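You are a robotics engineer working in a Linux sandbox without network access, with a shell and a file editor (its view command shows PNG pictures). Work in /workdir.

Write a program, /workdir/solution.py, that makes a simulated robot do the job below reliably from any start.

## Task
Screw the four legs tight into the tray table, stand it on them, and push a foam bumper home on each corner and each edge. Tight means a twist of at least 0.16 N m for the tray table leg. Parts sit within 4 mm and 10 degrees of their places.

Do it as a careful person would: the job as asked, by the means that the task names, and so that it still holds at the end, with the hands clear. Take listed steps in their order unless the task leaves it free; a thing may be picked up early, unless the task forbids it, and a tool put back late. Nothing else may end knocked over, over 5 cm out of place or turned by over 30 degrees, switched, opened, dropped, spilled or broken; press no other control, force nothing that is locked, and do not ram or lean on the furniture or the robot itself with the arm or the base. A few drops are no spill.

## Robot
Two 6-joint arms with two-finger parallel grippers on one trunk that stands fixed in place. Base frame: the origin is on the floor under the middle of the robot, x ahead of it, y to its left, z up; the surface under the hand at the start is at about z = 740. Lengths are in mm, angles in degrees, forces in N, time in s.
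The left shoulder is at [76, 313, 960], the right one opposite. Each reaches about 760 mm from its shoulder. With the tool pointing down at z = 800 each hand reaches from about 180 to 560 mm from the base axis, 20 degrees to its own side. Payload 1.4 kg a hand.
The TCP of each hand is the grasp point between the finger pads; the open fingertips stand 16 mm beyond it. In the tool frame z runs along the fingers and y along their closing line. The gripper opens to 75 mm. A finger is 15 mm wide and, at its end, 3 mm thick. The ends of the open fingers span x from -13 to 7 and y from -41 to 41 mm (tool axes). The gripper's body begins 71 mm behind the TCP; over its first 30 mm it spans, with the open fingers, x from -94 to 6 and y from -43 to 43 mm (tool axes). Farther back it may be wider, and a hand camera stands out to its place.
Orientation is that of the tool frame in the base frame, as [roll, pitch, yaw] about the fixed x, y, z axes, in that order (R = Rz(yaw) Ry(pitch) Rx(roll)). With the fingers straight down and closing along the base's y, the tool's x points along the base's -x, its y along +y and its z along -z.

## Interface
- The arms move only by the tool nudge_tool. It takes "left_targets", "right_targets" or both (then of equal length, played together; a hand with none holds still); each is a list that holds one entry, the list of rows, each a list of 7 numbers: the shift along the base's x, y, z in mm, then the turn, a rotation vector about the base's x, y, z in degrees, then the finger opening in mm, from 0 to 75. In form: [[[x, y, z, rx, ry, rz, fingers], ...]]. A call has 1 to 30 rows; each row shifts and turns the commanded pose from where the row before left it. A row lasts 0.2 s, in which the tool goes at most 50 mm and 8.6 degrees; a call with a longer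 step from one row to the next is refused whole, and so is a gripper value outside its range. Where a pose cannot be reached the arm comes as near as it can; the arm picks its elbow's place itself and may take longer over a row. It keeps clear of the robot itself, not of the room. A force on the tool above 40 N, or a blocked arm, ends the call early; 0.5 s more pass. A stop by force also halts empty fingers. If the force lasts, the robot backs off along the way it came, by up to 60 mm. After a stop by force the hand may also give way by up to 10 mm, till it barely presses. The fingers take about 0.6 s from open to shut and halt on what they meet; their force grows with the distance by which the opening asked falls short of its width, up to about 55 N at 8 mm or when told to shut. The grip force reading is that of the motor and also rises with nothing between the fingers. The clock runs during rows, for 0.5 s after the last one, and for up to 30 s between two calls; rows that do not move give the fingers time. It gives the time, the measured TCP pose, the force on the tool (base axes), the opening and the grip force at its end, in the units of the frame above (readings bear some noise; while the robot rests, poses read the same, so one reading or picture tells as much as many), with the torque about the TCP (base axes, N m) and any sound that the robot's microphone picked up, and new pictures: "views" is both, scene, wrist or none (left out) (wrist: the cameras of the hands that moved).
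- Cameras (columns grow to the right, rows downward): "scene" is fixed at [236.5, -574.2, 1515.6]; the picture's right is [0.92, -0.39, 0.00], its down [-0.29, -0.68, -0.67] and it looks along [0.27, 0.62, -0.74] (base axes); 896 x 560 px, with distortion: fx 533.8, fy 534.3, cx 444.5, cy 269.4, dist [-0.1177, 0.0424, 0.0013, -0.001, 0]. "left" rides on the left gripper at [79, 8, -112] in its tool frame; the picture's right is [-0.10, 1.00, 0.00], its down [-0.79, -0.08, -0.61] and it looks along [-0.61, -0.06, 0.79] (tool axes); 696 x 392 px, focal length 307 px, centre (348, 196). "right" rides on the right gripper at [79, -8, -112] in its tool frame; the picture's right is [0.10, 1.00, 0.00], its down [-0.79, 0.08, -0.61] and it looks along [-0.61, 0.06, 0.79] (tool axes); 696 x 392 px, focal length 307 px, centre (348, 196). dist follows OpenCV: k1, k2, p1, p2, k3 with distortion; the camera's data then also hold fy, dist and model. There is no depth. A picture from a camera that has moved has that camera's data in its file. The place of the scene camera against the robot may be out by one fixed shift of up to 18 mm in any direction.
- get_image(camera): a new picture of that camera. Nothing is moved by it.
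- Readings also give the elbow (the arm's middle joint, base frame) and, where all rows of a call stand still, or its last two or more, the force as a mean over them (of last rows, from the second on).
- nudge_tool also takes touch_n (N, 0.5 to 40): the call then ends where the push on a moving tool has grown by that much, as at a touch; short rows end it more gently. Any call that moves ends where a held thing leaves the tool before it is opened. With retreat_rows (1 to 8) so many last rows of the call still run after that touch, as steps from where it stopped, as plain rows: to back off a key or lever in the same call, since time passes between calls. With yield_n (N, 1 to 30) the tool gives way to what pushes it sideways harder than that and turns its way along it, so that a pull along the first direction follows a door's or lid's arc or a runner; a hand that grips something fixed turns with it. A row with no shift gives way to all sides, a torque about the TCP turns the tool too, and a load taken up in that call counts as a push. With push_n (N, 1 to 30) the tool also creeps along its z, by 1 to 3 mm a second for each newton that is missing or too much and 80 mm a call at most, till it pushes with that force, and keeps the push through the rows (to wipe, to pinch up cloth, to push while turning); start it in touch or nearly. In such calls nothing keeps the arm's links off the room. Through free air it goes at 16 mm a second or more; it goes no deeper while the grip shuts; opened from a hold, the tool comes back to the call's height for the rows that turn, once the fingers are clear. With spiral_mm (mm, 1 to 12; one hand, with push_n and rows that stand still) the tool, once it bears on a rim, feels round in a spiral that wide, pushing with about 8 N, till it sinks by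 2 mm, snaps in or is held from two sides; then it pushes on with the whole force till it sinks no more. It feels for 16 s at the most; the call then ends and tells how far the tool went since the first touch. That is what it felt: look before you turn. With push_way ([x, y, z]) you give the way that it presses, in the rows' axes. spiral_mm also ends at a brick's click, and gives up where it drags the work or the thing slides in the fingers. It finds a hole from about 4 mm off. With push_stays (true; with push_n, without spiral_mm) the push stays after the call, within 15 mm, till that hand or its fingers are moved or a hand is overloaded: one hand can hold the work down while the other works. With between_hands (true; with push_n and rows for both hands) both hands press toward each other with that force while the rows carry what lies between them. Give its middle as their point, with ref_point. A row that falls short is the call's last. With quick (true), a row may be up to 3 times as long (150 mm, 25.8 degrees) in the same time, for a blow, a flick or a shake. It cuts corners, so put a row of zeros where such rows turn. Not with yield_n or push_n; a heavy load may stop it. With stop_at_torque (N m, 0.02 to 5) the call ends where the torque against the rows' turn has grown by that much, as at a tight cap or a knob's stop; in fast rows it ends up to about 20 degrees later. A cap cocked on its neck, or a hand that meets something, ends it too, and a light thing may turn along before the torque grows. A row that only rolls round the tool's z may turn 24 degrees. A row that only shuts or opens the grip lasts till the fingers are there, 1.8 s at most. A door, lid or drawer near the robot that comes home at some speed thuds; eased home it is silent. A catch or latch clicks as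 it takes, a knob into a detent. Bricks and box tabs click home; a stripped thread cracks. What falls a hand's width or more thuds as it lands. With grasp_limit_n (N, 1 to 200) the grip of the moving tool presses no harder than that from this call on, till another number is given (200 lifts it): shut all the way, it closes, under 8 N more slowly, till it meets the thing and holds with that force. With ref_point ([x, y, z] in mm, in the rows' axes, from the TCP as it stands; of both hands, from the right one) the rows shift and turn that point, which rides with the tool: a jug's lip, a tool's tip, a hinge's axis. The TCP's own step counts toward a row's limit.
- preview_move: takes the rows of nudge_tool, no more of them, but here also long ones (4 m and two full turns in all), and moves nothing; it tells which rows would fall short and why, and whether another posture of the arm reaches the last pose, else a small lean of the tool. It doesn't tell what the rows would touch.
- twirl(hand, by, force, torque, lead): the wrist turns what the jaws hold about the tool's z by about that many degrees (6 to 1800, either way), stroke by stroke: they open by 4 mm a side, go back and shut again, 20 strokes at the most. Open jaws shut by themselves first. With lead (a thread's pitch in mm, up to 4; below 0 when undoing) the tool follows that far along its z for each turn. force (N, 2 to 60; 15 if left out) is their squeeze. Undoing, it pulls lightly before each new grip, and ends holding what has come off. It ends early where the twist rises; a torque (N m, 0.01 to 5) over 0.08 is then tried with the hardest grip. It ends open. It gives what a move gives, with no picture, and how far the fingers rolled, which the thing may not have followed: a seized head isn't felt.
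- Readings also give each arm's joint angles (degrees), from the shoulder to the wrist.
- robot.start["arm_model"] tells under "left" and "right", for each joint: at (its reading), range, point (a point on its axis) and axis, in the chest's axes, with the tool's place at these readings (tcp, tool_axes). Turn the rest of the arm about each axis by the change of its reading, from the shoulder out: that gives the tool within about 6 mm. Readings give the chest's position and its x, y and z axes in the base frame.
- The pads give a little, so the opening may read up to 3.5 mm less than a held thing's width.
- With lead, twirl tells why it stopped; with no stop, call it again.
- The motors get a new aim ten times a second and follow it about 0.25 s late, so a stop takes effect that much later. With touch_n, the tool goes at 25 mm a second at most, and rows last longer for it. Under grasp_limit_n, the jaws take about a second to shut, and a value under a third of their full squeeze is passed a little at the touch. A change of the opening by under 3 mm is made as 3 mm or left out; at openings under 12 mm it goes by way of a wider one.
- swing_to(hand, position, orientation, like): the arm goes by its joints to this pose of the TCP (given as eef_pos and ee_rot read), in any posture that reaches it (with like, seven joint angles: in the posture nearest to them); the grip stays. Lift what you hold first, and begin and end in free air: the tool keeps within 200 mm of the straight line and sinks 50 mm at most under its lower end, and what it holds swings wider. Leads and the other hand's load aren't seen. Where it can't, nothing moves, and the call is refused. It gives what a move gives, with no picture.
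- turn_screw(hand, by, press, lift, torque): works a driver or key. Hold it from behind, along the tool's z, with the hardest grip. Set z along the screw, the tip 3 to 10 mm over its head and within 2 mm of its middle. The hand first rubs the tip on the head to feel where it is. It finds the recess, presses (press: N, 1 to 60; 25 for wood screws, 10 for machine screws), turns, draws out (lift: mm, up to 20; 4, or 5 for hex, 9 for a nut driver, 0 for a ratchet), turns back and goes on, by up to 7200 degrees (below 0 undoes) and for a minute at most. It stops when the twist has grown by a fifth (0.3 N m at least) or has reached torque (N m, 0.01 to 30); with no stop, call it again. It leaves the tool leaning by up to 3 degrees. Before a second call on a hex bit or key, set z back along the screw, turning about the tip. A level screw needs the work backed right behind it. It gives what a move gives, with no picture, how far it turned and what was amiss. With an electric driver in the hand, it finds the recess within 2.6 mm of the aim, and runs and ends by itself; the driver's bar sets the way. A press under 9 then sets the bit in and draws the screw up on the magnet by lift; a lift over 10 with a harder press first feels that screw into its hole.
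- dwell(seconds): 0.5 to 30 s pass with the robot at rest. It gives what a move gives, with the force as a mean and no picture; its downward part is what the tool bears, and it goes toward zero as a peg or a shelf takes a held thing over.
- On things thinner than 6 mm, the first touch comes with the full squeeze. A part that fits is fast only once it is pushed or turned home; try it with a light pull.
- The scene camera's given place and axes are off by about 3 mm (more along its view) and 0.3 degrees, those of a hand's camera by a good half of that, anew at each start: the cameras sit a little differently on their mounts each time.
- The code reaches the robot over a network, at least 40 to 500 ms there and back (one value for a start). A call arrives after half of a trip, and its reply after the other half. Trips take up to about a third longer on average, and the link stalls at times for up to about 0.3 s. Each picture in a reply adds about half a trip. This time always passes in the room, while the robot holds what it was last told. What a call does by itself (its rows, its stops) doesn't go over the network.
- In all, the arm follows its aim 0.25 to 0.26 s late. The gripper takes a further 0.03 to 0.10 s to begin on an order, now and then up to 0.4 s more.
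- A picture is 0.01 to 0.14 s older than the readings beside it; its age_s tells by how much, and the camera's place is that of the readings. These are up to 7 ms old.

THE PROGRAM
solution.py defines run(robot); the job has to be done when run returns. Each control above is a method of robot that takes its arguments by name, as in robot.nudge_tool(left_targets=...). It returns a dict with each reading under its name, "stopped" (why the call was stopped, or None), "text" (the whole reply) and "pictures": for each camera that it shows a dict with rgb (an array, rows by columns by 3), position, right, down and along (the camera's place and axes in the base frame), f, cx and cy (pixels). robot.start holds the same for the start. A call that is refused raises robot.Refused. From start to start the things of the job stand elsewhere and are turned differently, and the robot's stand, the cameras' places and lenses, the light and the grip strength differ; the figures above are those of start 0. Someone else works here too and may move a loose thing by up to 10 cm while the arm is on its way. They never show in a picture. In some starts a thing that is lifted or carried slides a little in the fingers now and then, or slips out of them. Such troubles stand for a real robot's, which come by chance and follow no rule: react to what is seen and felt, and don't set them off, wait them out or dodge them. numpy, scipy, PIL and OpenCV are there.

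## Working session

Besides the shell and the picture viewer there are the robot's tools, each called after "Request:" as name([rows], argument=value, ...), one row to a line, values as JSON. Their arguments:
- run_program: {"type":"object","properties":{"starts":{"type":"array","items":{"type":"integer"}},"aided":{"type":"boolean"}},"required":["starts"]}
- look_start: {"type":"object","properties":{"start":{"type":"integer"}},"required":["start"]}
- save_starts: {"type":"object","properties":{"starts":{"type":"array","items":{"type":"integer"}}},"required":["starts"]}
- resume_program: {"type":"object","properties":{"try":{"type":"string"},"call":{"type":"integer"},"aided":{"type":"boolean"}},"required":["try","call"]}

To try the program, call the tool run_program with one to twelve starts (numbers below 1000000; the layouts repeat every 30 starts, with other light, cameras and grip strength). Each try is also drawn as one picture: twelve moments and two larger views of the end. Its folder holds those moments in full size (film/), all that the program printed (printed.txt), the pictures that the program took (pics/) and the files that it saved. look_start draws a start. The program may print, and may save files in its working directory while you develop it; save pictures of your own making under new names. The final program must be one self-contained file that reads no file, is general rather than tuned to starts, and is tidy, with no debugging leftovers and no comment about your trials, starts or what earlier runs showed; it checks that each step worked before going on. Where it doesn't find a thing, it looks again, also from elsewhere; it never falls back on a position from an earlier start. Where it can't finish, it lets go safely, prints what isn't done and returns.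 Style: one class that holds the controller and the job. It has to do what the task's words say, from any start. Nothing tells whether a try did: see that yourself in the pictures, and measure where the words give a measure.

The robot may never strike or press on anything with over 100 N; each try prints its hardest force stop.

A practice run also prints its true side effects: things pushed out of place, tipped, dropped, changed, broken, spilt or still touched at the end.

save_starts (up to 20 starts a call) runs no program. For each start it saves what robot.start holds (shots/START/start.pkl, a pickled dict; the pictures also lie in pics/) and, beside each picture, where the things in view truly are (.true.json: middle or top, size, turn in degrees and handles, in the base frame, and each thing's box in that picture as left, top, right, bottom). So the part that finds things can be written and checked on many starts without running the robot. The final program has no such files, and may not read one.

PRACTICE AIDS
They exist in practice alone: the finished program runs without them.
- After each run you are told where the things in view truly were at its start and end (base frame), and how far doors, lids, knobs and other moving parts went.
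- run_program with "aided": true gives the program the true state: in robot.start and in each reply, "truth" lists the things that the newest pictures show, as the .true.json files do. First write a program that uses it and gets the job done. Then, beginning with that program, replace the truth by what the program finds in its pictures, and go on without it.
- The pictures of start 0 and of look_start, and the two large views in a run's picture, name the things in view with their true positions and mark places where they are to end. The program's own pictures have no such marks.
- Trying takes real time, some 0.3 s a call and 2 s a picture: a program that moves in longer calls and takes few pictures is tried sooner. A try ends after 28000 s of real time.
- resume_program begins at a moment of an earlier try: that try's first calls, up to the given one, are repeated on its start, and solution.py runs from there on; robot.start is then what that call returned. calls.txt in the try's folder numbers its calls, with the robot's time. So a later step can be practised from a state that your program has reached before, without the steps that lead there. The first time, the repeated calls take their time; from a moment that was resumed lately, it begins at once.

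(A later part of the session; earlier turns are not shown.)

```bash
cd /workdir; cat src/b_pictures.py src/c_clearance.py
```

```text
# ------------------------------------------------------------------------------------- pictures

# What the right camera sees of its own gripper, shut and open; the left one sees the mirror image.
GRIPPER_OUTLINES = (
    ([[347, 154], [352, 154], [352, 180], [350, 300], [472, 305], [480, 320], [492, 348],
      [480, 392], [275, 392], [258, 320], [272, 266], [334, 187]],
     [[263, 147], [270, 149], [270, 176], [252, 293], [335, 299], [341, 310], [340, 338],
      [330, 392], [160, 388], [102, 310], [143, 251], [237, 179]]),
    ([[347, 154], [348, 180], [348, 340], [400, 381], [435, 298], [427, 273], [365, 189], [352, 154]],
     [[427, 161], [422, 180], [423, 340], [496, 383], [566, 305], [548, 280], [458, 198], [432, 161]]),
    ([[182, 329], [484, 344], [499, 392], [165, 392], [167, 367]],) * 2)


# For the colour that is expected (rows) and the colour that is seen (columns): whether an outline
# can be told between them, and how much it speaks for a thing being there.
#                    plain blue foam wood  leg  dark white hidden
BORDERS = np.array([[0, 0, 0, 0, 0, 0, 0, 0],
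                    [1, 0, 0, 0, 0, 0, 1, 0],
                    [1, 1, 0, 1, 1, 1, 1, 0],
                    [1, 1, 1, 0, 1, 1, 1, 0],
                    [1, 1, 1, 1, 0, 1, 1, 0],
                    [1, 1, 1, 1, 1, 0, 1, 0],
                    [1, 1, 0, 0, 0, 0, 0, 0]], bool)
WORTH = np.array([[0, 0, 0, 0, 0, 0, 0, 0],
                  [-1.5, 1, 0.3, 0.3, 0.3, 0, -1.5, 0],
                  [-1.5, -1.5, 1, -1.5, -0.3, -0.3, -1.5, 0],
                  [-1.5, -1.5, 0, 1, 0.3, 0, -1.5, 0],
                  [-1.5, -1.5, -0.3, -0.6, 1, 0, -1.5, 0],
                  [-1.5, -1.5, -0.3, -1.5, 0, 1, -1.5, 0],
                  [-1.5, -1.5, 0.2, 0.2, 0.2, 0, 1, 0]])


def chroma(rgb):
    """The logarithms of red and of blue over green, and the brightness."""
    smooth = cv2.GaussianBlur(rgb.astype(np.float32), (0, 0), 1.0) + 4
    return np.log(smooth[..., ::2] / smooth[..., 1:2]), smooth[..., 1]


def board_colour(rgb):
    """The chroma and brightness of the work board: the bluest of the large areas in view."""
    tint, green = chroma(rgb)
    counts = np.histogram2d(*tint[green > 30].T, bins=120, range=((-0.6, 0.6),) * 2)[0]
    counts = ndimage.gaussian_filter(counts, 1.2)
    tops = (counts == ndimage.maximum_filter(counts, 5)) & (counts > 0.05 * counts.max())
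    peaks = np.argwhere(tops) * 0.01 - 0.595
    peak = peaks[np.argmax(2 * peaks[:, 1] - peaks[:, 0])]
    return peak, np.median(green[length(tint - peak) < 0.04])


def classify(rgb, reference):
    tint, green = chroma(rgb)
    red, blue = np.moveaxis(tint - reference[0], -1, 0)
    colours = np.full(red.shape, PLAIN, np.uint8)
    colours[(green < 0.9 * reference[1]) & (blue > -0.2)] = DARK
    colours[(green > 1.5 * reference[1]) & (blue > -0.2) & (red > 0.08)] = WHITE
    colours[(blue - red > -0.1) & (red < 0.05) & (red > -0.12)] = BLUE
    colours[(red < -0.15) & (blue < -0.08)] = FOAM
    wooden = (red - blue > 0.62) & (red > 0.18)
    colours[wooden] = WOOD
    colours[wooden & (red > 0.357) & (red > 0.15 - 0.33 * blue)] = LEG_WOOD
    return colours


def gripper_mask(hand, width, size):
    mask = np.zeros(size, np.uint8)
    for shut, wide in GRIPPER_OUTLINES:
        outline = np.array(shut) + np.subtract(wide, shut) * width / 75
        if hand == "left":
            outline[:, 0] = size[1] - 1 - outline[:, 0]
        cv2.fillPoly(mask, [outline.round().astype(np.int32)], 1)
    return cv2.dilate(mask, np.ones((13, 13), np.uint8)) > 0


def project(view, camera, points):
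    local = carry(inverse(camera), points)
    return view.focal * local[..., :2] / np.maximum(local[..., 2:], 1) + view.centre


def rays(view, camera, pixels):
    return np.c_[(pixels - view.centre) / view.focal, np.ones(len(pixels))] @ camera[:3, :3].T


def sample(image, pixels, smooth=True, border=0):
    """The image's values at any array of pixel positions."""
    flat = np.clip(pixels, -9, 9999).reshape(-1, 2).astype(np.float32)
    padded = np.concatenate([flat, np.zeros((-len(flat) % 1024 + 1024, 2), np.float32)])
    values = cv2.remap(image, padded.reshape(-1, 1024, 2), None,
                       cv2.INTER_LINEAR if smooth else cv2.INTER_NEAREST, borderValue=border)
    return values.reshape(len(padded), -1)[:len(flat)].reshape(pixels.shape[:-1] + image.shape[2:])


def colours_at(view, pixels):
    return sample(view.colours, pixels, smooth=False, border=HIDDEN)


def find_edges(view, pixels, normals, colours, reach):
    """How far along each normal its colour really ends, and whether such an end was found."""
    span = int(reach.max()) + 4
    steps = np.arange(-span, span + 1.0)
    seen = colours_at(view, pixels[:, None] + normals[:, None] * steps[:, None])
    inside = (seen == colours[:, None]).astype(float)
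    outside = BORDERS[colours[:, None], seen]
    end = len(steps) - 4
    score = sum(inside[:, 4 - k:end - k] + outside[:, 4 + k:end + k] for k in (1, 2, 3)) / 6
    away = np.abs(steps[4:-4]) / reach[:, None]
    score[away > 1] = 0
    best = np.argmax(score - 0.15 * away, 1)
    found = score[np.arange(len(best)), best] > 0.8
    distance = steps[4:-4][best]
    for _ in range(2):
        across = distance[:, None] + np.arange(-3, 3.1, 0.5)
        shades = sample(view.shades, pixels[:, None] + normals[:, None] * across[..., None])
        beyond = shades[:, -2:].mean(1, keepdims=True)
        contrast = shades[:, :2].mean(1, keepdims=True) - beyond
        share = ((shades - beyond) * contrast).sum(2) / ((contrast ** 2).sum(2) + 1e-6)
        distance = distance + np.clip(share, 0, 1)[:, 2:-2].sum(1) / 2 - 2.25
    return distance + EDGE_BIAS[colours], found


def entry_depth(piece, origin, directions):
    """How far along each ray it enters a convex piece; infinite where it misses."""
    depth = np.full(len(directions), np.inf)
    near = length(np.cross(unit(directions), piece.middle - origin)) < piece.radius
    if near.any():
        slope = directions[near] @ piece.planes[:, :3].T + 1e-12
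        meets = -(piece.planes[:, :3] @ origin + piece.planes[:, 3]) / slope
        enter = np.where(slope < 0, meets, 0).max(1)
        depth[near] = np.where(enter < np.where(slope > 0, meets, np.inf).min(1), enter, np.inf)
    return depth


def silhouette(view, camera, shape, pose):
    """The points of a thing's outline: local place, image normal, colour, length in pixels."""
    samples, eye = shape.samples, inverse(pose) @ camera
    sight = eye[:3, 3] - samples[:, 0]
    facing = np.einsum("nkj,nj->nk", samples[:, 2:4], sight) > 0
    keep = (facing[:, 0] != facing[:, 1]) & (sight @ eye[:3, 2] < -25)
    points, along, outward = samples[keep, 0], samples[keep, 1], samples[keep, 4]
    colours = shape.colours[keep]
    pixels = project(view, eye, points)
    tangent = (project(view, eye, points + 0.01 * along) - pixels) * 100
    normals = unit(tangent[:, ::-1] * [1, -1])
    normals *= np.sign(((project(view, eye, points + 0.01 * outward) - pixels) * normals).sum(1))[:, None]
    keep = ((colours_at(view, pixels + 3 * normals) != HIDDEN)
            & (colours_at(view, pixels - 3 * normals) != HIDDEN))
    return points[keep], normals[keep], colours[keep], np.minimum(length(tangent[keep]), 8)


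def agreement(normals, spans, matched):
    """An outline's length in pixels, its matched share, and that share in the worst direction."""
    angle = np.arange(8) * np.pi / 8
    weights = spans[:, None] * (normals @ [np.cos(angle), np.sin(angle)]) ** 2
    return SimpleNamespace(pixels=spans.sum(), share=spans @ matched / spans.sum(),
                           worst=((matched @ weights + 6) / (weights.sum(0) + 6)).min())


def seeds(views, kind, seen_at, height):
    """Spots over the desk where the views show a kind's main colour."""
    cells = [np.zeros((0, 2))]
    for view in views:
        solid_colour = ndimage.binary_erosion(view.colours == kind.colours[0], iterations=2)
        pixels = np.argwhere(solid_colour[::3, ::3])[:, ::-1] * 3.0
        directions, origin = rays(view, view.camera, pixels), view.camera[:3, 3]
        directions = directions[directions[:, 2] < -0.1]
        spots = (origin + directions * (seen_at - origin[2]) / directions[:, 2:])[:, :2]
        cells.append(np.round(spots[(np.abs(spots - [560, 50]) < [440, 720]).all(1)] / kind.spacing))
    spots = np.unique(np.concatenate(cells), axis=0) * kind.spacing
    if kind.spacing > 30:
        spots = np.stack(grid(np.arange(280, 1000, 20), np.arange(-300, 400, 20)), -1)
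    return np.c_[spots, np.full(len(spots), height)]


def match(views, kind, poses):
    """For each pose, how much the views speak for a thing of this kind there, and how much shows."""
    points = carry(poses, kind.probes)
    worth = count = 0
    for view in views:
        pixels = project(view, view.camera, points)
        depth = (points - view.camera[:3, 3]) @ view.camera[:3, 2]
        seen = colours_at(view, pixels)
        seen[(sample(view.depths, (pixels - 1.5) / 4, smooth=False) < depth - 8) | (depth < 20)] = HIDDEN
        worth = worth + WORTH[kind.probe_colours, seen].sum(-1)
        count = count + (seen != HIDDEN).sum(-1)
    return worth / len(kind.probes), count / len(kind.probes)


def best_match(views, kind, starts, spread, random):
    """Refines the most promising of the starting poses; gives the best one and its score."""
    def merit(poses):
        worth, shown = match(views, kind, poses)
        return worth / (shown + (1.5 if kind.spacing < 20 else 20))

    if not len(starts):
        return None, -1
    scores = np.concatenate([merit(part) for part in np.array_split(starts, len(starts) // 3000 + 1)])
    poses = starts[np.argsort(-scores)[:16]]
    for share, keep in ((1, 16), (1, 10), (0.7, 6), (0.5, 4), (0.35, 3), (0.2, 2)):
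        steps = random.normal(size=(min(keep, len(poses)), 90, 6)) * spread * share
        steps[:, 0] = 0
        tries = np.repeat(poses[:keep, None], 90, 1)
        turns = Rotation.from_rotvec(steps[..., 3:].reshape(-1, 3), degrees=True).as_matrix()
        tries[..., :3, :3] = turns.reshape(-1, 90, 3, 3) @ tries[..., :3, :3]
        tries[..., :3, 3] += steps[..., :3]
        scores = merit(tries)
        order = np.argsort(-scores.max(1))
        poses = tries[order, scores.argmax(1)[order]]
    worth, shown = match(views, kind, poses[0])
    return poses[0], worth / (shown + 0.4)


def slot_contrast(views, pose, half):
    """How much darker the middle of an edge bumper's slot side is than its lips."""
    contrasts = []
    for view in views:
        x = np.linspace(-0.85, 0.85, 15) * half
        points = carry(pose, block(x, [FOAM_LIP - 2], (-11, 0, 11))).reshape(-1, 3, 3)
        pixels, sight = project(view, view.camera, points), view.camera[:3, 3] - points[:, 1]
        hidden = sample(view.depths, (pixels - 1.5) / 4, smooth=False) < (
            (points - view.camera[:3, 3]) @ view.camera[:3, 2] - 12)
        seen = ((unit(sight) @ pose[:3, 1] > 0.45) & ~hidden[:, 1]
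                & (colours_at(view, pixels) == FOAM)[:, 1:].any(1) & (colours_at(view, pixels) != HIDDEN).all(1))
        light = np.log(sample(view.light, pixels[seen]) + 4)
        contrasts += list(light[:, ::2].mean(1) - light[:, 1])
    return np.median(contrasts) if len(contrasts) > 5 else 0.25


def slot_turned_right(views, pose, half):
    """An edge bumper's outline hardly tells where its slot is, but the shadow in the slot does."""
    middle = shift(0, (FOAM_LIP - FOAM_BACK) / 2, 0)
    poses = pose @ middle @ spin(0, [0, 180, 90, 270]) @ inverse(middle)
    return max(poses, key=lambda turned: slot_contrast(views, turned, half) - 0.1 * abs(turned[2, 1]))


# ------------------------------------------------------------------------------------ clearance

# Spheres as (x, z, radius) in a finger's plane, and as (x, y, z, radius) in the frames of the links.
FINGER_SPHERES = np.array([
    [-2, 14, 1.6], [6, 14, 1.6], [-8, 5, 2], [6, 5, 2], [-13, -3, 2.3], [5.5, -3, 2.3],
    [-19, -12, 2.8], [-7, -12, 2.8], [5, -12, 2.8], [-29, -28, 6], [-13, -28, 6], [2, -28, 6],
    [-42, -50, 11], [-22, -50, 11], [-3, -50, 11], [-64, -64, 11], [-84, -68, 11]])
LINK_SPHERES = {
    1: [[0, 0, z, 48] for z in (70, 135, 200, 264)],
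    2: [[-60, 0, z, 40] for z in (20, 75, 130, 185, 240)],
    3: [[0, 0, 37, 38], [-35, 0, 70, 34], [0, 0, 74, 38]],
    6: [[x, y, -86, 17] for x in (-79, -44, -9) for y in (-28, 0, 28)]
    + [[-44, 0, -122, 34], [15, 0, -125, 16], [48, 0, -125, 16], [88, 0, -125, 30]]}


def arm_spheres(frames, opening):
    """The spheres, as rows of place and radius, that cover an arm; the fingers' come first."""
    x, z, radius = FINGER_SPHERES.T
    groups = [(6, np.c_[x, side * (opening / 2 + radius), z, radius]) for side in (-1, 1)]
    groups += [(link, np.array(spheres, float)) for link, spheres in LINK_SPHERES.items()]
    return np.concatenate([placed_spheres(frames[..., link, :, :], spheres)
                           for link, spheres in groups], -2)


def placed_spheres(pose, spheres):
    centres = carry(pose, spheres[:, :3])
    return np.concatenate([centres, np.broadcast_to(spheres[:, 3:], centres.shape[:-1] + (1,))], -1)


ROBOT_SOLIDS = [solid((-100, 174), (-440, 440), (780, 860))] + [
    solid((10, 110), (y - 50, y + 50), (860, 985), True) for y in (-300, 300)]


def gap_to(part, pose, spheres):
    """The distance of each sphere from a solid of a thing that has this pose."""
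    local = np.abs(carry(inverse(pose @ part.frame), spheres[..., :3]))
    excess = local - part.half
    if part.is_round:
        excess = np.stack([length(local[..., :2]) - part.half[0], excess[..., 2]], -1)
    return length(np.maximum(excess, 0)) + np.minimum(excess.max(-1), 0) - spheres[..., 3]


def between(first, second):
    """The least distance between two sets of spheres."""
    offsets = first[..., :, None, :] - second[..., None, :, :] * [1, 1, 1, -1]
    return (length(offsets[..., :3]) - offsets[..., 3]).min((-1, -2))


def subdivided(path, step):
    """A path of joint angles with no joint moving by more than step from point to point."""
    counts = np.ceil(np.abs(np.diff(path, axis=0)).max(1) / step + 1e-6).astype(int)
    return np.concatenate([path[:1]] + [np.linspace(a, b, count + 1)[1:]
                                        for a, b, count in zip(path, path[1:], counts)])


def straight(start, end, count):
    """Poses on the straight way from start, which is left out, to end."""
    twist = difference(end, start)
    return np.array([moved(start, twist * (i + 1) / count) for i in range(count)])


MIRROR = {"left": np.ones(6), "right": np.array([-1, 1, 1, 1, -1, -1.0])}
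PARKED = np.array([35, -15, 100, 80, 0, 0.0])
SURVEY = np.array([[-30, 0, 90, 80, 0, 0], [-25, 27, 62, 80, -40, 100], [30, 15, 90, 80, 20, 60],
                   [15, 15, 90, 80, 40, -60], [-15, 30, 75, 80, -40, -100.0]])
```

```bash
cd /workdir; cat src/d_estimate.py
```

```text
class Assembler:
    """The estimate of the scene, the control of the arms, and the job."""

    def __init__(self, robot):
        self.robot = robot
        self.arms, self.things, self.views = {}, {}, []
        self.random = np.random.default_rng(0)
        self.cov = np.diag(np.tile(ERROR_SPREAD, 2) ** 2)
        for i, hand in enumerate(HANDS):
            start, picture = robot.start, robot.start["pictures"][hand]
            grip, camera = shift(*start[hand + "_eef_pos"]), shift(*picture["position"])
            grip[:3, :3] = Rotation.from_euler("xyz", start[hand + "_ee_rot"], True).as_matrix()
            camera[:3, :3] = Rotation.from_matrix(np.transpose(
                [picture["right"], picture["down"], picture["along"]])).as_matrix()
            joints = from_readings(hand, start[hand + "_joint angles"])
            self.arms[hand] = SimpleNamespace(
                errors=ERROR_MEAN.copy(), block=slice(36 * i, 36 * i + 36),
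                lens=inverse(grip) @ camera, reference=board_colour(picture["rgb"]),
                joints=joints, lag=np.zeros(6),
                command=joints, aim=joints, load=np.zeros(6), way=np.zeros(6), bias=np.zeros(6),
                friction=FRICTION.copy(), opening=75.0, width=start[hand + "_grip_width"],
                held=None, placed=None)

    # ------------------------------------------------------------------------------- the estimate

    def joint_error(self, hand, joints, lag):
        errors = self.arms[hand].errors
        return (errors[ZERO] + errors[DRIFT] + errors[SAG] * own_weight(chain(hand, joints))
                + errors[PLAY] * np.clip(lag / (0.8 * FRICTION), -1, 1) - FLEX * lag)

    def footing(self, hand):
        return shift(*BASE[hand]) @ motion(self.arms[hand].errors[FOOT]) @ shift(*-BASE[hand])

    def frames(self, hand, joints, lag=0.0):
        """Where the links truly are at these readings."""
        return self.footing(hand) @ chain(hand, joints + self.joint_error(hand, joints, lag))

    def joints_for(self, hand, poses, lag=0.0):
        """The readings at which the tool truly has these poses."""
        true = solve(hand, inverse(self.footing(hand)) @ poses)
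        return true - self.joint_error(hand, true - self.arms[hand].errors[ZERO], lag)

    def arm_now(self, hand):
        arm = self.arms[hand]
        if arm.placed is None:
            frames = self.frames(hand, arm.joints, arm.lag)
            axes = joint_axes(frames)
            screws = np.c_[np.cross(frames[:6, :3, 3], axes) * RAD, axes].T
            arm.placed = frames, np.hstack([
                screws, screws * own_weight(chain(hand, arm.joints)),
                screws * np.clip(arm.lag / (0.8 * FRICTION), -1, 1), screws,
                adjoint(shift(*BASE[hand])), np.zeros((6, 6))])
        return arm.placed

    def place(self, name):
        """The pose of a hand or a thing in the base frame."""
        if name is None:
            return np.eye(4)
        if name in HANDS:
            return self.arm_now(name)[0][6]
        return self.place(self.things[name].parent) @ self.things[name].pose

    def twist(self, name):
        """How a hand or a thing moves with each number of the filter's state."""
        if name in self.things:
            matrix = self.twist(self.things[name].parent)
            matrix[:, self.things[name].block] += adjoint(self.place(name))
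            return matrix
        matrix = np.zeros((6, len(self.cov)))
        if name in HANDS:
            matrix[:, self.arms[name].block] = self.arm_now(name)[1]
        return matrix

    def camera(self, hand):
        arm = self.arms[hand]
        return self.place(hand) @ arm.lens @ motion(arm.errors[MOUNT])

    def set_joints(self, hand, joints, lag):
        """Takes new readings; the further the arm has moved, the less of its drift is known."""
        arm = self.arms[hand]
        kept = np.exp(-np.abs(joints - arm.joints).max() / 30 - 0.02)
        index = np.arange(len(self.cov))[arm.block][DRIFT]
        self.cov[index] *= kept
        self.cov[:, index] *= kept
        self.cov[index, index] += (1 - kept ** 2) * ERROR_SPREAD[DRIFT] ** 2
        arm.errors[DRIFT] *= kept
        arm.joints, arm.lag, arm.placed = joints, lag, None

    def correct(self, step):
        for arm in self.arms.values():
            arm.errors, arm.placed = arm.errors + step[arm.block], None
        for thing in self.things.values():
            thing.pose = thing.pose @ motion(step[thing.block])

    def observe(self, rows, residuals, spread):
        """A measurement that is linear in the filter's state."""
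        noise = np.diag(np.broadcast_to(spread, len(rows)) ** 2)
        gain = self.cov @ rows.T @ np.linalg.inv(rows @ self.cov @ rows.T + noise)
        self.cov = self.cov - gain @ rows @ self.cov
        self.correct(gain @ residuals)

    def snapshot(self):
        return (self.cov.copy(), {hand: arm.errors.copy() for hand, arm in self.arms.items()},
                {name: SimpleNamespace(**vars(thing)) for name, thing in self.things.items()})

    def restore(self, snapshot):
        self.cov = snapshot[0].copy()
        for hand, arm in self.arms.items():
            arm.errors, arm.placed = snapshot[1][hand].copy(), None
        self.things = {name: SimpleNamespace(**vars(thing)) for name, thing in snapshot[2].items()}

    def put(self, name, pose, spread):
        """Takes a thing to be at this pose, whatever was believed before."""
        if name not in self.things:
            size = len(self.cov)
            self.cov = np.pad(self.cov, (0, 6))
            self.things[name] = SimpleNamespace(kind=name.rstrip(" 1234"), seat=None,
                                                block=slice(size, size + 6))
        thing = self.things[name]
        thing.pose, thing.parent, thing.lost = pose, None, False
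        self.cov[thing.block] = self.cov[:, thing.block] = 0
        self.loosen(name, spread)

    def loosen(self, name, spread, frame=None):
        """Allows for a thing having moved: along and about the axes of a frame or of the base."""
        pose, index = self.place(name), self.things[name].block
        mixing = adjoint(inverse(pose) @ (shift(*pose[:3, 3]) if frame is None else frame)) * spread
        self.cov[index, index] += mixing @ mixing.T

    def attach(self, name, parent):
        """From now on the thing moves with this hand or thing, or stays where it is."""
        thing, pose = self.things[name], self.place(name)
        change = np.eye(len(self.cov))
        change[thing.block] += adjoint(inverse(pose)) @ (self.twist(thing.parent) - self.twist(parent))
        self.cov = change @ self.cov @ change.T
        thing.pose, thing.parent = inverse(self.place(parent)) @ pose, parent

    def constrain(self, name, parent, frame, twist, spread):
        """The thing lies by this twist, in the frame's axes, from where it is believed to be."""
        known = np.isfinite(spread)
        rows = adjoint(inverse(frame)) @ (self.twist(name) - self.twist(parent))
        self.observe(rows[known], np.asarray(twist)[known], np.asarray(spread)[known])

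    def ground(self, points, but=None):
        """The height of the desk, the board or the flat tray under each point."""
        local = carry(inverse(self.place("board")), points)
        level = np.where((np.abs(local[..., :2]) < BOARD_HALF).all(-1), BOARD_TOP, DESK)
        if "tray" in self.things and but != "tray" and abs(self.place("tray")[2, 2]) > 0.99:
            local, top = carry(inverse(self.place("tray")), points), self.place("tray")[2, 3] + TRAY_HALF[2]
            level = np.where((np.abs(local[..., :2]) < TRAY_HALF[:2] - 2).all(-1)
                             & (points[..., 2] > top - 8), top, level)
        return level

    def lowest(self, name):
        """The point of a thing, with what is fixed to it, that is nearest to the ground; its height."""
        points = np.concatenate([carry(self.place(part), SHAPES[self.things[part].kind].samples[:, 0])
                                 for part in [name] + self.riders(name)])
        heights = points[:, 2] - self.ground(points, name)
        return points[np.argmin(heights)], heights.min()

    def touches_ground(self, name, spread=0.4):
        point, height = self.lowest(name)
        if abs(height) < 8:
            self.constrain(name, None, shift(*point), -height * np.r_[Z, 0, 0, 0],
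                           [np.inf, np.inf, spread, np.inf, np.inf, np.inf])

    # ------------------------------------------------------------------------------------ seeing

    def view_of(self, hand, picture):
        arm = self.arms[hand]
        rgb = picture["rgb"].astype(np.float32)
        colours = classify(rgb, arm.reference)
        colours[gripper_mask(hand, arm.width, colours.shape)] = HIDDEN
        shades = np.dstack([rgb[..., 0] - rgb[..., 1], rgb[..., 2] - rgb[..., 1], 0.35 * rgb[..., 1]])
        return SimpleNamespace(hand=hand, joints=arm.joints, lag=arm.lag, colours=colours,
                               shades=shades, light=rgb[..., 1].copy(), focal=picture["f"],
                               centre=np.array([picture["cx"], picture["cy"]]) - 0.5,
                               spheres=self.spheres_now(OTHER[hand]))

    def cast(self, view, pixels):
        """What each pixel should show: the thing's name, the colour and the depth."""
        camera = self.camera(view.hand)
        directions = rays(view, camera, pixels)
        depths = np.full(len(pixels), np.inf)
        names, colours = np.full(len(pixels), "", object), np.full(len(pixels), PLAIN)
        for name, thing in self.things.items():
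            eye = inverse(self.place(name)) @ camera
            local = rays(view, eye, pixels)
            for piece in SHAPES[thing.kind].pieces:
                if piece.planes is not None and not thing.lost:
                    depth = entry_depth(piece, eye[:3, 3], local)
                    nearer = depth < depths
                    depths[nearer], names[nearer], colours[nearer] = depth[nearer], name, piece.colour
        offsets = view.spheres[:, :3] - camera[:3, 3]
        along = unit(directions) @ offsets.T
        covered = ((length(offsets) ** 2 - along ** 2 < (view.spheres[:, 3] + 6) ** 2) & (along > 0)
                   & (along < (depths * length(directions))[:, None])).any(1)
        names[covered], colours[covered] = "", HIDDEN
        return names, colours, depths

    def outlines(self, view, names):
        """The parts of the things' outlines that nothing hides and that stand out in colour."""
        camera = self.camera(view.hand)
        whole = {name: silhouette(view, camera, SHAPES[self.things[name].kind], self.place(name))
                 for name in names}
        probes = [project(view, camera, carry(self.place(name), points))[:, None]
                  + normals[:, None] * np.array([[-1.5], [1.5], [4.0]])
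                  for name, (points, normals, _, _) in whole.items()]
        if not probes:
            return {}
        shown, colours, _ = (found.reshape(-1, 3) for found in
                             self.cast(view, np.concatenate(probes).reshape(-1, 2)))
        outlines, first = {}, 0
        for name, parts in whole.items():
            rows, colour = slice(first, first + len(parts[0])), parts[2]
            first = rows.stop
            keep = ((shown[rows, 0] == name) & (colours[rows, 0] == colour)
                    & BORDERS[colour[:, None], colours[rows, 1:]].all(1))
            if keep.sum() > 2:
                outlines[name] = [part[keep] for part in parts]
        return outlines

    def fit(self, view, names):
        """Updates the filter with these things' outlines; tells how well each was borne out."""
        arm, total, widest = self.arms[view.hand], np.zeros(len(self.cov)), np.inf
        for share in (1, 0.6, 0.35, 0.2, 0.1, 0, 0):
            if share and widest < 3.5:
                continue
            if widest > 5:
                outlines = self.outlines(view, names)
            camera, camera_twist = self.camera(view.hand), self.twist(view.hand)
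            camera_twist[:, arm.block][:, MOUNT] = adjoint(camera)
            information, pull = np.zeros_like(self.cov), np.zeros_like(total)
            support, widest = {}, 0
            for name, (points, normals, colours, spans) in outlines.items():
                world = carry(self.place(name), points)
                pixels, depth = project(view, camera, world), (world - camera[:3, 3]) @ camera[:3, 2]
                slope = np.c_[view.focal * normals, -((pixels - view.centre) * normals).sum(1)]
                slope = slope @ camera[:3, :3].T / np.maximum(depth, 10)[:, None]
                rows = np.c_[slope, np.cross(world, slope) * RAD]
                relative = self.twist(name) - camera_twist
                spread = np.sqrt(np.abs((rows @ (relative @ self.cov @ relative.T) * rows).sum(1)))
                reach = 2.6 + share * np.minimum(2.5 * spread, 36)
                distance, found = find_edges(view, pixels, normals, colours, reach)
                weights = (found * spans / (1 + spans.sum() / 400) / 12
                           / (0.12 + ((reach - 2.6) / 3) ** 2) / (1 + (3.5 * distance / reach) ** 2))
                information += relative.T @ (rows.T * weights @ rows) @ relative
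                pull += relative.T @ (rows.T @ (weights * distance))
                support[name] = agreement(normals, spans, found & (np.abs(distance) < 1.6))
                widest = max(widest, reach.max())
            system = np.eye(len(total)) + self.cov @ information
            step = np.linalg.solve(system, self.cov @ (pull + information @ total)) - total
            self.correct(step)
            total += step
        self.cov = np.linalg.solve(system, self.cov)
        self.cov = (self.cov + self.cov.T) / 2
        return support

    def revisit(self, views, names):
        """Fits things in earlier views."""
        now = {hand: (arm.joints, arm.lag) for hand, arm in self.arms.items()}
        supports = []
        for view in views:
            self.set_joints(view.hand, view.joints, view.lag)
            supports.append(self.fit(view, names))
        for hand in HANDS:
            self.set_joints(hand, *now[hand])
        return supports

    def unexplained(self, view):
        """The view with what known things account for blanked, its camera, and their depths."""
        arm, (rows, columns) = self.arms[view.hand], view.colours.shape
        now = arm.joints, arm.lag
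        arm.joints, arm.lag, arm.placed = view.joints, view.lag, None
        pixels = np.stack(grid(np.arange(1.5, rows, 4), np.arange(1.5, columns, 4))[::-1], -1)
        names, expected, depths = (found.reshape(-1, columns // 4) for found in self.cast(view, pixels))
        camera = self.camera(view.hand)
        (arm.joints, arm.lag), arm.placed = now, None

        def covering(mask):
            return ndimage.binary_dilation(mask).repeat(4, 0).repeat(4, 1)[:rows, :columns]

        colours = view.colours.copy()
        if "tray" in self.things and not self.things["tray"].lost:
            colours[(colours == WOOD) & ~covering((names == "tray") | (names == "leaflet"))] = LEG_WOOD
        for colour in (FOAM, LEG_WOOD, DARK):
            colours[covering(expected == colour) & (colours == colour)] = HIDDEN
        colours[covering(expected == HIDDEN)] = HIDDEN
        colours[covering(names == "leaflet") & (colours != WHITE) & (colours != LEG_WOOD)] = WHITE
        depths = np.where(names == "board", 9999, np.minimum(depths, 9999)).astype(np.float32)
        return SimpleNamespace(colours=colours, depths=depths, camera=camera, light=view.light,
                               focal=view.focal, centre=view.centre)

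    def levels(self):
        """The heights on which a loose thing may lie."""
        if "tray" in self.things and not self.things["tray"].lost:
            return [BOARD_TOP, self.place("tray")[2, 3] + TRAY_HALF[2]]
        return [BOARD_TOP]

    def search(self, name, views, rests=None):
        """Looks for a thing among what the views show and no known thing accounts for."""
        kind = SHAPES[name.rstrip(" 1234")]
        if name in self.things:
            self.things[name].lost = True
        blanked = [self.unexplained(view) for view in views]
        yaws = {"board": [0], "leaflet": [-30, -15, 0, 15, 30]}.get(name, np.arange(0, 360, 15))
        starts = []
        for level in self.levels():
            for rest in kind.rests if rests is None else rests:
                height = level + rest[2, 3]
                spots = seeds(blanked, kind, height + (130 if name == "leaflet" else 0), height)
                if level > BOARD_TOP:
                    local = carry(inverse(self.place("tray")), spots)
                    spots = spots[(np.abs(local[:, :2]) < TRAY_HALF[:2]).all(1)]
                turns = spin(2, [0] if name.startswith("leg") and abs(rest[2, 2]) > 0.9 else yaws)
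                starts.append((shift(*spots.T)[:, None] @ turns @ shift(0, 0, -rest[2, 3]) @ rest)
                              .reshape(-1, 4, 4))
        spread = np.array([min(kind.spacing / 2, 10)] * 2 + [0, 0, 0, 2 if name == "board" else 6])
        if kind.spacing < 20:
            spread[2:5] = (2.5, 4, 4) if name.startswith("leg") else (1, 1, 1)
        pose, score = best_match(blanked, kind, np.concatenate(starts), spread, self.random)
        if score < (0.45 if kind.spacing < 30 else 0.1):
            return False
        if name.startswith(("long", "short")):
            pose = slot_turned_right(blanked, pose, kind.solids[0].half[0])
        self.put(name, pose, spread + [1, 1, 0.4, 0.15, 0.15, 0] if name != "board" else (15, 20, 0, 0, 0, 2))
        if name != "leaflet":
            self.revisit(views[::2], [name])
            if name != "board":
                self.touches_ground(name)
            self.revisit(views[1::2], [name])
        return True

    def absorb(self, view):
        """Brings the estimate up to date with a new view, allowing for things that have moved."""
        self.views = self.views[-9:] + [view]
        names = [name for name, thing in self.things.items() if not thing.lost and name != "leaflet"]
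        before = self.snapshot()
        support = self.fit(view, names)
        doubtful = [name for name, found in support.items()
                    if name != "board" and found.pixels > 40 and found.worst < 0.45]
        failed = []
        for _ in range(2):
            if not doubtful:
                break
            self.restore(before)
            for name in set(doubtful) - set(failed):
                free = self.things[name].seat is None
                self.loosen(name, (7, 7, 2, 2, 2, 5) if free else (2, 2, 2, 1, 1, 1))
            second = self.fit(view, [name for name in names if name not in failed])
            support.update(second)
            if failed:
                break
            failed = [name for name in doubtful if name not in second or second[name].worst < 0.55]
            doubtful = doubtful if failed else []
        for name in failed:
            thing = self.things[name]
            if thing.parent is None and support[name].pixels > 80 and support[name].share < 0.5:
                thing.lost = True
        return support
```

```bash
cd /workdir; cat src/e_motion.py dev/harness.py dev/m_survey.py
```

```text
    # ------------------------------------------------------------------------------------ moving

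    def read(self, reply):
        for hand, arm in self.arms.items():
            joints = from_readings(hand, reply[hand + "_joint angles"])
            arm.width = reply[hand + "_grip_width"]
            if np.abs(joints - arm.joints).max() + np.abs(arm.command - joints - arm.lag).max() > 0.05:
                self.set_joints(hand, joints, arm.command - joints)

    def take_over(self, hand):
        """Commands the arm to where it is, so that its command is known again."""
        arm = self.arms[hand]
        arm.command = arm.aim = np.clip(arm.joints, LOWEST, HIGHEST)
        arm.load, arm.way, arm.lag, arm.placed = np.zeros(6), np.zeros(6), np.zeros(6), None
        pose = tool(hand, arm.command)
        angles = Rotation.from_matrix(pose[:3, :3]).as_euler("xyz", degrees=True)
        try:
            self.read(self.robot.swing_to(hand=hand, position=pose[:3, 3].tolist(),
                                          orientation=angles.tolist(),
                                          like=to_readings(hand, arm.command)))
        except self.robot.Refused:
            pass

    def rows_for(self, tracks, hold):
        """Turns tracks of aims and loads into rows that make up for friction and the slow wrist."""
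        commands = {}
        for hand, track in tracks.items():
            arm = self.arms[hand]
            track = np.concatenate([track, track[-1:].repeat(hold, 0)])
            steps = np.diff(track, axis=0)[:, :6]
            lead = np.concatenate([(steps[:-1] + steps[1:]) / 2, np.zeros((1, 6))]) * LEAD_ROWS
            commands[hand] = [arm.command]
            for point, step, ahead in zip(track[1:], steps, lead):
                arm.way = np.where(np.abs(step) > 0.01, np.sign(step), arm.way)
                commands[hand].append(np.clip(
                    point[:6] + point[6:] + ahead + arm.bias + arm.way * arm.friction, LOWEST, HIGHEST))
            arm.aim, arm.load, arm.command = track[-1, :6], track[-1, 6:], commands[hand][-1]
        for _ in range(6):
            poses = {hand: tool(hand, np.array(joints)) for hand, joints in commands.items()}
            rows = {hand: difference(pose[1:], pose[:-1]) for hand, pose in poses.items()}
            too_long = np.any([(length(row[:, :3]) > 49) | (length(row[:, 3:]) > 8.5)
                               for row in rows.values()], 0)
            if not too_long.any():
                break
            for joints in commands.values():
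                for i in np.flatnonzero(too_long)[::-1]:
                    joints.insert(i + 1, (joints[i] + joints[i + 1]) / 2)
        return {hand: np.c_[row, np.full(len(row), self.arms[hand].opening)] for hand, row in rows.items()}

    def send(self, rows, **options):
        """Plays rows; after a stop, takes the arms over where they are.  Tells why it stopped."""
        count = len(next(iter(rows.values())))
        for first in range(0, count, 30):
            targets = {hand + "_targets": [row[first:first + 30].tolist()] for hand, row in rows.items()}
            self.reply = self.robot.nudge_tool(**targets, **options)
            self.read(self.reply)
            if self.reply["stopped"]:
                reply = self.reply
                for hand in rows:
                    self.take_over(hand)
                return reply["stopped"]
        return None

    def drive(self, paths, pace=1.0, hold=1, loads=None):
        """Moves arms together through joint angles.  Loads are command offsets that make forces."""
        points = {}
        for hand, path in paths.items():
            arm, path = self.arms[hand], np.reshape(path, (-1, 6))
            load = np.broadcast_to(0 if loads is None else loads[hand], path.shape)
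            start = np.r_[arm.joints if loads is None else arm.aim, arm.load]
            points[hand] = np.vstack([start, np.c_[path, load]])
        rows_needed = 1e-3
        for hand, track in points.items():
            poses = tool(hand, track[:, :6] + track[:, 6:])
            steps = difference(poses[1:], poses[:-1])
            rows_needed = np.maximum(rows_needed, np.max(
                [length(steps[:, :3]) / 38, length(steps[:, 3:]) / 6.5,
                 np.abs(np.diff(track, axis=0)).max(1) / 7], 0) / pace)
        clock = np.r_[0, np.cumsum(rows_needed)]
        parts = int(np.ceil(clock[-1] / 22))
        before = {hand: self.arms[hand].joints for hand in paths}
        for part in range(parts):
            count = int(np.ceil(clock[-1] / parts * 1.1 + min(clock[-1], 1.5) - 0.3)) or 1
            speeds = np.minimum(np.minimum(np.arange(count) + 1, count - np.arange(count)), 2.5)
            times = (part + np.r_[0, np.cumsum(speeds)] / speeds.sum()) * clock[-1] / parts
            tracks = {hand: np.transpose([np.interp(times, clock, column) for column in track.T])
                      for hand, track in points.items()}
            stopped = self.send(self.rows_for(tracks, hold if part == parts - 1 else 0))
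            if stopped:
                raise RuntimeError(f"a move was stopped: {stopped}")
        if loads is None and hold >= 2:
            for hand in paths:
                self.learn_friction(hand, before[hand])

    def learn_friction(self, hand, before):
        arm = self.arms[hand]
        miss = np.clip(arm.aim - arm.joints, -0.8, 0.8) * (np.abs(arm.aim - before) > 0.05)
        arm.bias = np.clip(arm.bias + 0.55 * miss, -2.5, 2.5)
        arm.friction = np.clip(arm.friction + 0.3 * miss * arm.way, 0.4 * FRICTION, 1.8 * FRICTION)

    def settle(self, hand, pose, tolerance=1.0, point=(0, 0, 0), tries=4):
        """Corrects the tool till a point that rides on it is in place; gives the miss that is left."""
        arm, tip = self.arms[hand], shift(*point)
        for attempt in range(tries + 1):
            miss = difference(pose @ tip, self.place(hand) @ tip)
            miss = max(length(miss[:3]), length(miss[3:]))
            if miss < tolerance or attempt == tries:
                return miss
            goal = self.joints_for(hand, pose, arm.lag)
            worth_it = np.abs(goal - arm.joints) > np.array([6, 7, 7, 10, 10, 20]) * tolerance / 100
            before = arm.joints
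            self.send(self.rows_for({hand: np.c_[[np.where(worth_it, before, arm.aim),
                                                  np.where(worth_it, goal, arm.aim)], np.zeros((2, 6))]}, 2))
            self.learn_friction(hand, np.where(worth_it, before, arm.aim))

    def glide(self, hand, poses, pace=0.4, hold=2):
        """Moves the tool straight to a pose, or through several."""
        if poses.ndim == 2:
            poses = straight(self.place(hand), poses, 4)
        self.drive({hand: self.joints_for(hand, poses)}, pace, hold)

    def grip(self, hand, opening, **options):
        """Sets the fingers and gives the width that they come to."""
        self.arms[hand].opening = float(np.clip(opening, 0, 75))
        self.send({hand: np.array([[0] * 6 + [self.arms[hand].opening]] * 2)}, **options)
        return self.arms[hand].width

    def pictures(self, *hands):
        self.send({hand: np.array([[0] * 6 + [self.arms[hand].opening]]) for hand in hands}, views="wrist")
        return [self.view_of(hand, self.reply["pictures"][hand]) for hand in hands]

    def look(self, hand):
        """Takes a picture and tells how well it bears out each thing."""
        return self.absorb(self.pictures(hand)[0])

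    # ---------------------------------------------------------------------------------- planning

    def riders(self, name):
        """All things that move with this hand or thing."""
        return [rider for child, thing in self.things.items() if thing.parent == name
                for rider in [child] + self.riders(child)]

    def spheres_of(self, names, frame=None):
        """The spheres that cover these things, in the frame of a hand, a thing or the base."""
        return np.concatenate([np.zeros((0, 4))] + [
            placed_spheres(inverse(self.place(frame)) @ self.place(name),
                           SHAPES[self.things[name].kind].spheres) for name in names])

    def spheres_now(self, hand):
        return arm_spheres(self.arm_now(hand)[0], self.arms[hand].width)

    def clearance(self, spheres, ignore=(), floor=True):
        """The least distance of each set of spheres from the things, the desk and the robot's stand."""
        gaps = [gap_to(part, np.eye(4), spheres) for part in ROBOT_SOLIDS]
        if floor:
            board = np.abs(spheres[..., :2] - self.place("board" if self.things else None)[:2, 3])
            level = np.where((board < [178, 423] + spheres[..., 3:]).all(-1), BOARD_TOP, DESK)
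            gaps.append(spheres[..., 2] - spheres[..., 3] - level)
        flat = spheres.reshape(-1, 4)
        low, high = (flat[:, :3] - flat[:, 3:]).min(0), (flat[:, :3] + flat[:, 3:]).max(0)
        for name, thing in self.things.items():
            pose = self.place(name)
            for part in SHAPES[thing.kind].solids if name not in ignore else ():
                middle = (pose @ part.frame)[:3, 3]
                if length(middle - np.clip(middle, low, high)) < length(part.half) + 40:
                    gaps.append(gap_to(part, pose, spheres))
        return np.min(gaps, (0, -1))

    def arm_clearance(self, hand, joints, opening, ignore=(), other=True):
        """The clearance of an arm at these readings; what it holds isn't counted."""
        spheres = arm_spheres(self.frames(hand, joints), opening)
        spheres[..., 3] += np.clip(spheres[..., 3] - 6, 0, 4)
        gaps = self.clearance(spheres, list(ignore) + self.riders(hand))
        if other:
            others = np.concatenate([self.spheres_now(OTHER[hand])[::2]])
            gaps = np.minimum(gaps, between(spheres[..., ::2, :], others) - 25)
        return gaps

    def way_clearance(self, hand, joints):
        """The clearance of an arm and of what it holds, at each of these readings."""
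        arm, riders = self.arms[hand], self.riders(hand)
        gaps = self.arm_clearance(hand, joints, max(arm.width, arm.opening))
        if riders:
            spheres = placed_spheres(self.frames(hand, joints)[..., 6, :, :], self.spheres_of(riders, hand))
            gaps = np.minimum(gaps, self.clearance(spheres, riders))
            gaps = np.minimum(gaps, between(spheres, self.spheres_now(OTHER[hand])[::2]) - 15)
        return gaps

    def route(self, hand, goal):
        """A path of joint angles to the goal that keeps clear of everything, or None."""
        start = self.arms[hand].joints
        ends = np.array([start, goal])
        end_gaps, poses = self.way_clearance(hand, ends), self.frames(hand, ends)[:, 6]

        def raised(end, height):
            options = self.joints_for(hand, shift(0, 0, height * np.array([1, 0.75, 0.5])) @ poses[end])
            fine = slack(options) > -25
            return np.clip(options[np.argmax(fine)], LOWEST + 2, HIGHEST - 2) if fine.any() else ends[end]

        detours = [[]] + [[raised(0, first), raised(1, second)] for first, second in
                          ((40, 40), (100, 40), (40, 100), (100, 100), (170, 170))]
        for _ in range(60):
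            middle = (start + goal) / 2 + self.random.normal([0, -20, -10, 0, 0, 0], [15, 15, 15, 15, 15, 30])
            detours.append([raised(0, self.random.uniform(0, 120)), np.clip(middle, LOWEST + 5, HIGHEST - 5),
                            raised(1, self.random.uniform(0, 120))])
        best, least = None, -8
        for detour in detours:
            path = subdivided(np.array([start, *detour, goal]), 2.5)
            run = np.r_[0, np.cumsum(length(np.diff(tool(hand, path)[:, :3, 3], axis=0)))]
            needed = np.minimum(22, np.minimum(end_gaps[0] - 2 + run / 6, end_gaps[1] - 2 + (run[-1] - run) / 6))
            spare = (self.way_clearance(hand, path) - needed).min()
            if spare > least:
                best, least = path[1:], spare
            if spare >= 0:
                break
        return best

    def travel(self, hand, goal, hold=1):
        """Takes an arm to these joint angles, moving the other one out of the way if need be."""
        other = OTHER[hand]
        path = None
        if self.arm_clearance(hand, goal, self.arms[hand].opening) > min(
                20, self.arm_clearance(hand, goal, self.arms[hand].opening, other=False) - 1):
            path = self.route(hand, goal)
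        if path is None and not self.arms[other].held and not self.is_parked(other):
            self.park(other)
        path = self.route(hand, goal) if path is None else path
        if path is None:
            raise RuntimeError(f"the {hand} arm has no free way")
        self.drive({hand: path}, 0.85 if self.arms[hand].held else 1.0, hold)

    def is_parked(self, hand):
        return np.abs(self.arms[hand].joints - PARKED * MIRROR[hand]).max() < 6

    def park(self, hand):
        if not self.is_parked(hand):
            path = self.route(hand, PARKED * MIRROR[hand])
            if path is None:
                raise RuntimeError(f"the {hand} arm has no free way back")
            self.drive({hand: path}, hold=0)

    def rate(self, hand, poses):
        """The joint angles for sequences of poses, and how awkward each is: infinite if out of reach."""
        rough = solve(hand, inverse(self.footing(hand)) @ poses) - self.arms[hand].errors[ZERO]
        room = slack(rough).min(-1)
        cost = (np.maximum(9 - room, 0) ** 2 / 20 + (np.abs(rough[..., 4]).max(-1) / 70) ** 4
                + (np.abs(rough[..., 5]).max(-1) / 130) ** 2)
        return rough, np.where(room > 2.5, cost, np.inf)

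    def feasible(self, hand, poses, costs, opening, ignore=(), margin=2.5, most=400):
        """The costs of sequences of poses, with awkwardness and closeness added; the cheapest only."""
        joints, awkward = self.rate(hand, poses)
        costs, checked = costs + awkward, np.full(len(poses), np.inf)
        order = np.argsort(costs)[:min(most, np.isfinite(costs).sum())]
        if len(order):
            gaps = self.arm_clearance(hand, joints[order], opening, ignore, other=False).min(-1)
            checked[order] = np.where(gaps > margin, costs[order] + 4 / np.maximum(gaps, 1), np.inf)
        return checked

    # ----------------------------------------------------------------------------------- finding

    def survey(self):
        """Looks over the desk from several sides, finds all things and calibrates the arms."""
        for hand in HANDS:
            self.take_over(hand)
            self.arms[hand].opening = 0.0
        views = []
        for joints in SURVEY:
            self.drive({hand: joints * MIRROR[hand] for hand in HANDS}, hold=2)
            views += self.pictures(*HANDS)
        if not self.search("board", views):
            raise RuntimeError("the work board was not found")
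        for name in ["leaflet"] + PARTS:
            self.search(name, views)
        self.revisit(views, [name for name in self.things if name != "leaflet"])
        self.views = views



# ---- development harness
import pickle as _pickle, time as _time, traceback as _tb, signal as _signal, base64 as _b64, zlib as _zlib
np.set_printoptions(precision=1, suppress=True, linewidth=200)
_LOG = open('log.txt', 'w')
def L(*a):
    print(f'[{_REC.n} {_REC.t:.0f}]', *a, file=_LOG, flush=True)
class _Rec:
    def __init__(s, robot, n=0):
        s.r = robot; s.n = n; s.t = 0; s.Refused = robot.Refused; s.start = robot.start; s.calls = []; s.truth = None; s.t0 = _time.time()
    def __getattr__(s, name):
        def call(**k):
            if s.n > MAX_CALLS or _time.time() - s.t0 > MAX_WALL: raise SystemExit('too long')
            try: d = getattr(s.r, name)(**k)
            except s.Refused as e:
                L('REFUSED', name, e); raise
            s.n += 1; s.t = d.get('time', s.t)
            if d.get('pictures'): s.truth = d.get('truth')
            e = {a: b for a, b in d.items() if a != 'pictures'}; e['n'] = s.n; e['call'] = (name, k)
            e['pictures'] = {c: {a: b for a, b in p.items() if a != 'rgb'} for c, p in d.get('pictures', {}).items()}
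            s.calls.append(e)
            if d.get('stopped'): L('STOPPED', d['stopped'])
            for line in d.get('text', '').split('\n'):
                if any(w in line.lower() for w in ('sound', 'heard', 'click', 'thud', 'crack')): L('SOUND', line)
            return d
        return call
def _state(a):
    return dict(cov=a.cov, arms={h: dict(vars(x)) for h, x in a.arms.items()}, things={n: dict(vars(x)) for n, x in a.things.items()},
                extra={k: v for k, v in vars(a).items() if k not in ('cov', 'arms', 'things', 'robot', 'views', 'reply', 'trace', 'marks')})
def _load(a, st):
    a.cov = st['cov']; a.arms = {h: SimpleNamespace(**x) for h, x in st['arms'].items()}
    a.things = {n: SimpleNamespace(**x) for n, x in st['things'].items()}; vars(a).update(st['extra'])
def _short(n): return n[0] + n[1] + n[-1]
_NAMES = {'tray': 'tray table top', 'leg': 'tray table leg', 'corner bumper': 'corner bumper', 'long bumper': 'long edge bumper', 'short bumper': 'short edge bumper'}
def _centre(kind, M):
    return carry(M, np.array([{'tray': (0, 0, 8), 'leg': (0, 0, 0), 'corner bumper': (12.9, 12.9, 0)}.get(kind, (0, 4, 0))], float))[0]
class Dev(Assembler):
    def __init__(s, robot):
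        super().__init__(robot); s.trace = []; s.marks = {}
    def errs(s, names=None):
        out = {}
        if not _REC.truth: return out
        for n in names or s.things:
            k = s.things[n].kind; T = [t for t in _REC.truth if t['name'] == _NAMES.get(k)]
            if T:
                B = [t for t in _REC.truth if 'board' in t['name']]; c = _centre(k, s.place(n))
                if B: b = s.place('board'); c = carry(inverse(b), c[None])[0] + [*B[0]['centre'][:2], 746]
                t = min(T, key=lambda t: length(c - t['centre'])); out[_short(n)] = (c - t['centre'], t['yaw'], t['tilt'])
        return out
    def absorb(s, view):
        H = s.place(view.hand); sup = super().absorb(view); d = difference(s.place(view.hand), H)
        L('  look', view.hand, 'innov', round(length(d[:3]), 1), round(length(d[3:]), 2), ' '.join(f'{_short(n)}:{x.pixels:.0f}/{x.share:.2f}/{x.worst:.2f}' + '!' * s.things[n].lost for n, x in sup.items() if x.pixels > 30 and (x.worst < .6 or s.things[n].parent in HANDS)),
          *[f'{k}{e}' for k, e in s.errs([n for n in sup if s.things[n].parent in HANDS] or ['board']).items()])
        st = _state(s); st.pop('cov'); s.trace.append((_REC.n, view.hand, _pickle.dumps(st)))
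        return sup
    def search(s, name, views, *a, **k):
        r = super().search(name, views, *a, **k)
        L('  search', name, r, *([s.place(name)[:3, 3], s.place(name)[:3, 2].round(1), heading(s.place(name)[:3, 0]).round(0)] if r else [])); return r
    def settle(s, hand, *a, **k):
        n = _REC.n; r = super().settle(hand, *a, **k); L('  settle', hand, round(r, 2), 'calls', _REC.n - n); return r
    def grip(s, hand, opening, **k):
        r = super().grip(hand, opening, **k); L('  grip', hand, round(opening, 1), '->', r, s.reply[hand + '_finger_force']); return r
    def mark(s, tag):
        L('MARK', tag); s.marks[_REC.n] = _pickle.dumps(_state(s))
    def show(s, tag, hand):
        d = s.reply; arm = s.arms[hand]
        L(tag, hand, 'p', s.place(hand)[:3, 3], 'q', arm.joints, 'lag', arm.lag, 'F', d[hand + '_ft_force'], d[hand + '_ft_torque'], 'w', arm.width)
def _traced(name):
    def method(s, *a, **k):
        s.mark(name + ' ' + ' '.join(str(x) for x in a if isinstance(x, (str, int)))); t = _time.process_time()
        try: return getattr(Assembler, name)(s, *a, **k)
        except RuntimeError as e:
            L('FAILED', name, e); raise
    setattr(Dev, name, method)
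MAX_CALLS, MAX_WALL, RESUME = 4000, 3600, None
def run(robot):
    global _REC
    def stop(*a): raise SystemExit('watchdog')
    try: _signal.signal(_signal.SIGVTALRM, stop); _signal.setitimer(_signal.ITIMER_VIRTUAL, 2400, 5)
    except Exception: pass
    _REC = _Rec(robot, RESUME[0] if RESUME else 0)
    if RESUME:
        a = Dev.__new__(Dev); a.robot = _REC; a.views = []; a.trace = []; a.marks = {}; _load(a, _pickle.loads(_zlib.decompress(_b64.b64decode(RESUME[1]))))
    else: a = Dev(_REC)
    try: main(a)
    except BaseException:
        L(_tb.format_exc()); print(_tb.format_exc()[-700:])
    a.mark('end')
    _pickle.dump(dict(calls=_REC.calls, trace=a.trace, marks=a.marks, start={k: v for k, v in robot.start.items()}), open('trace.pkl', 'wb'))
    print('calls', _REC.n, 'time', _REC.t, 'cpu', round(_time.process_time()), 'wall', round(_time.time() - _REC.t0))
def main(a):
    a.survey(); a.mark('surveyed')
    for h in HANDS: a.look(h)
```

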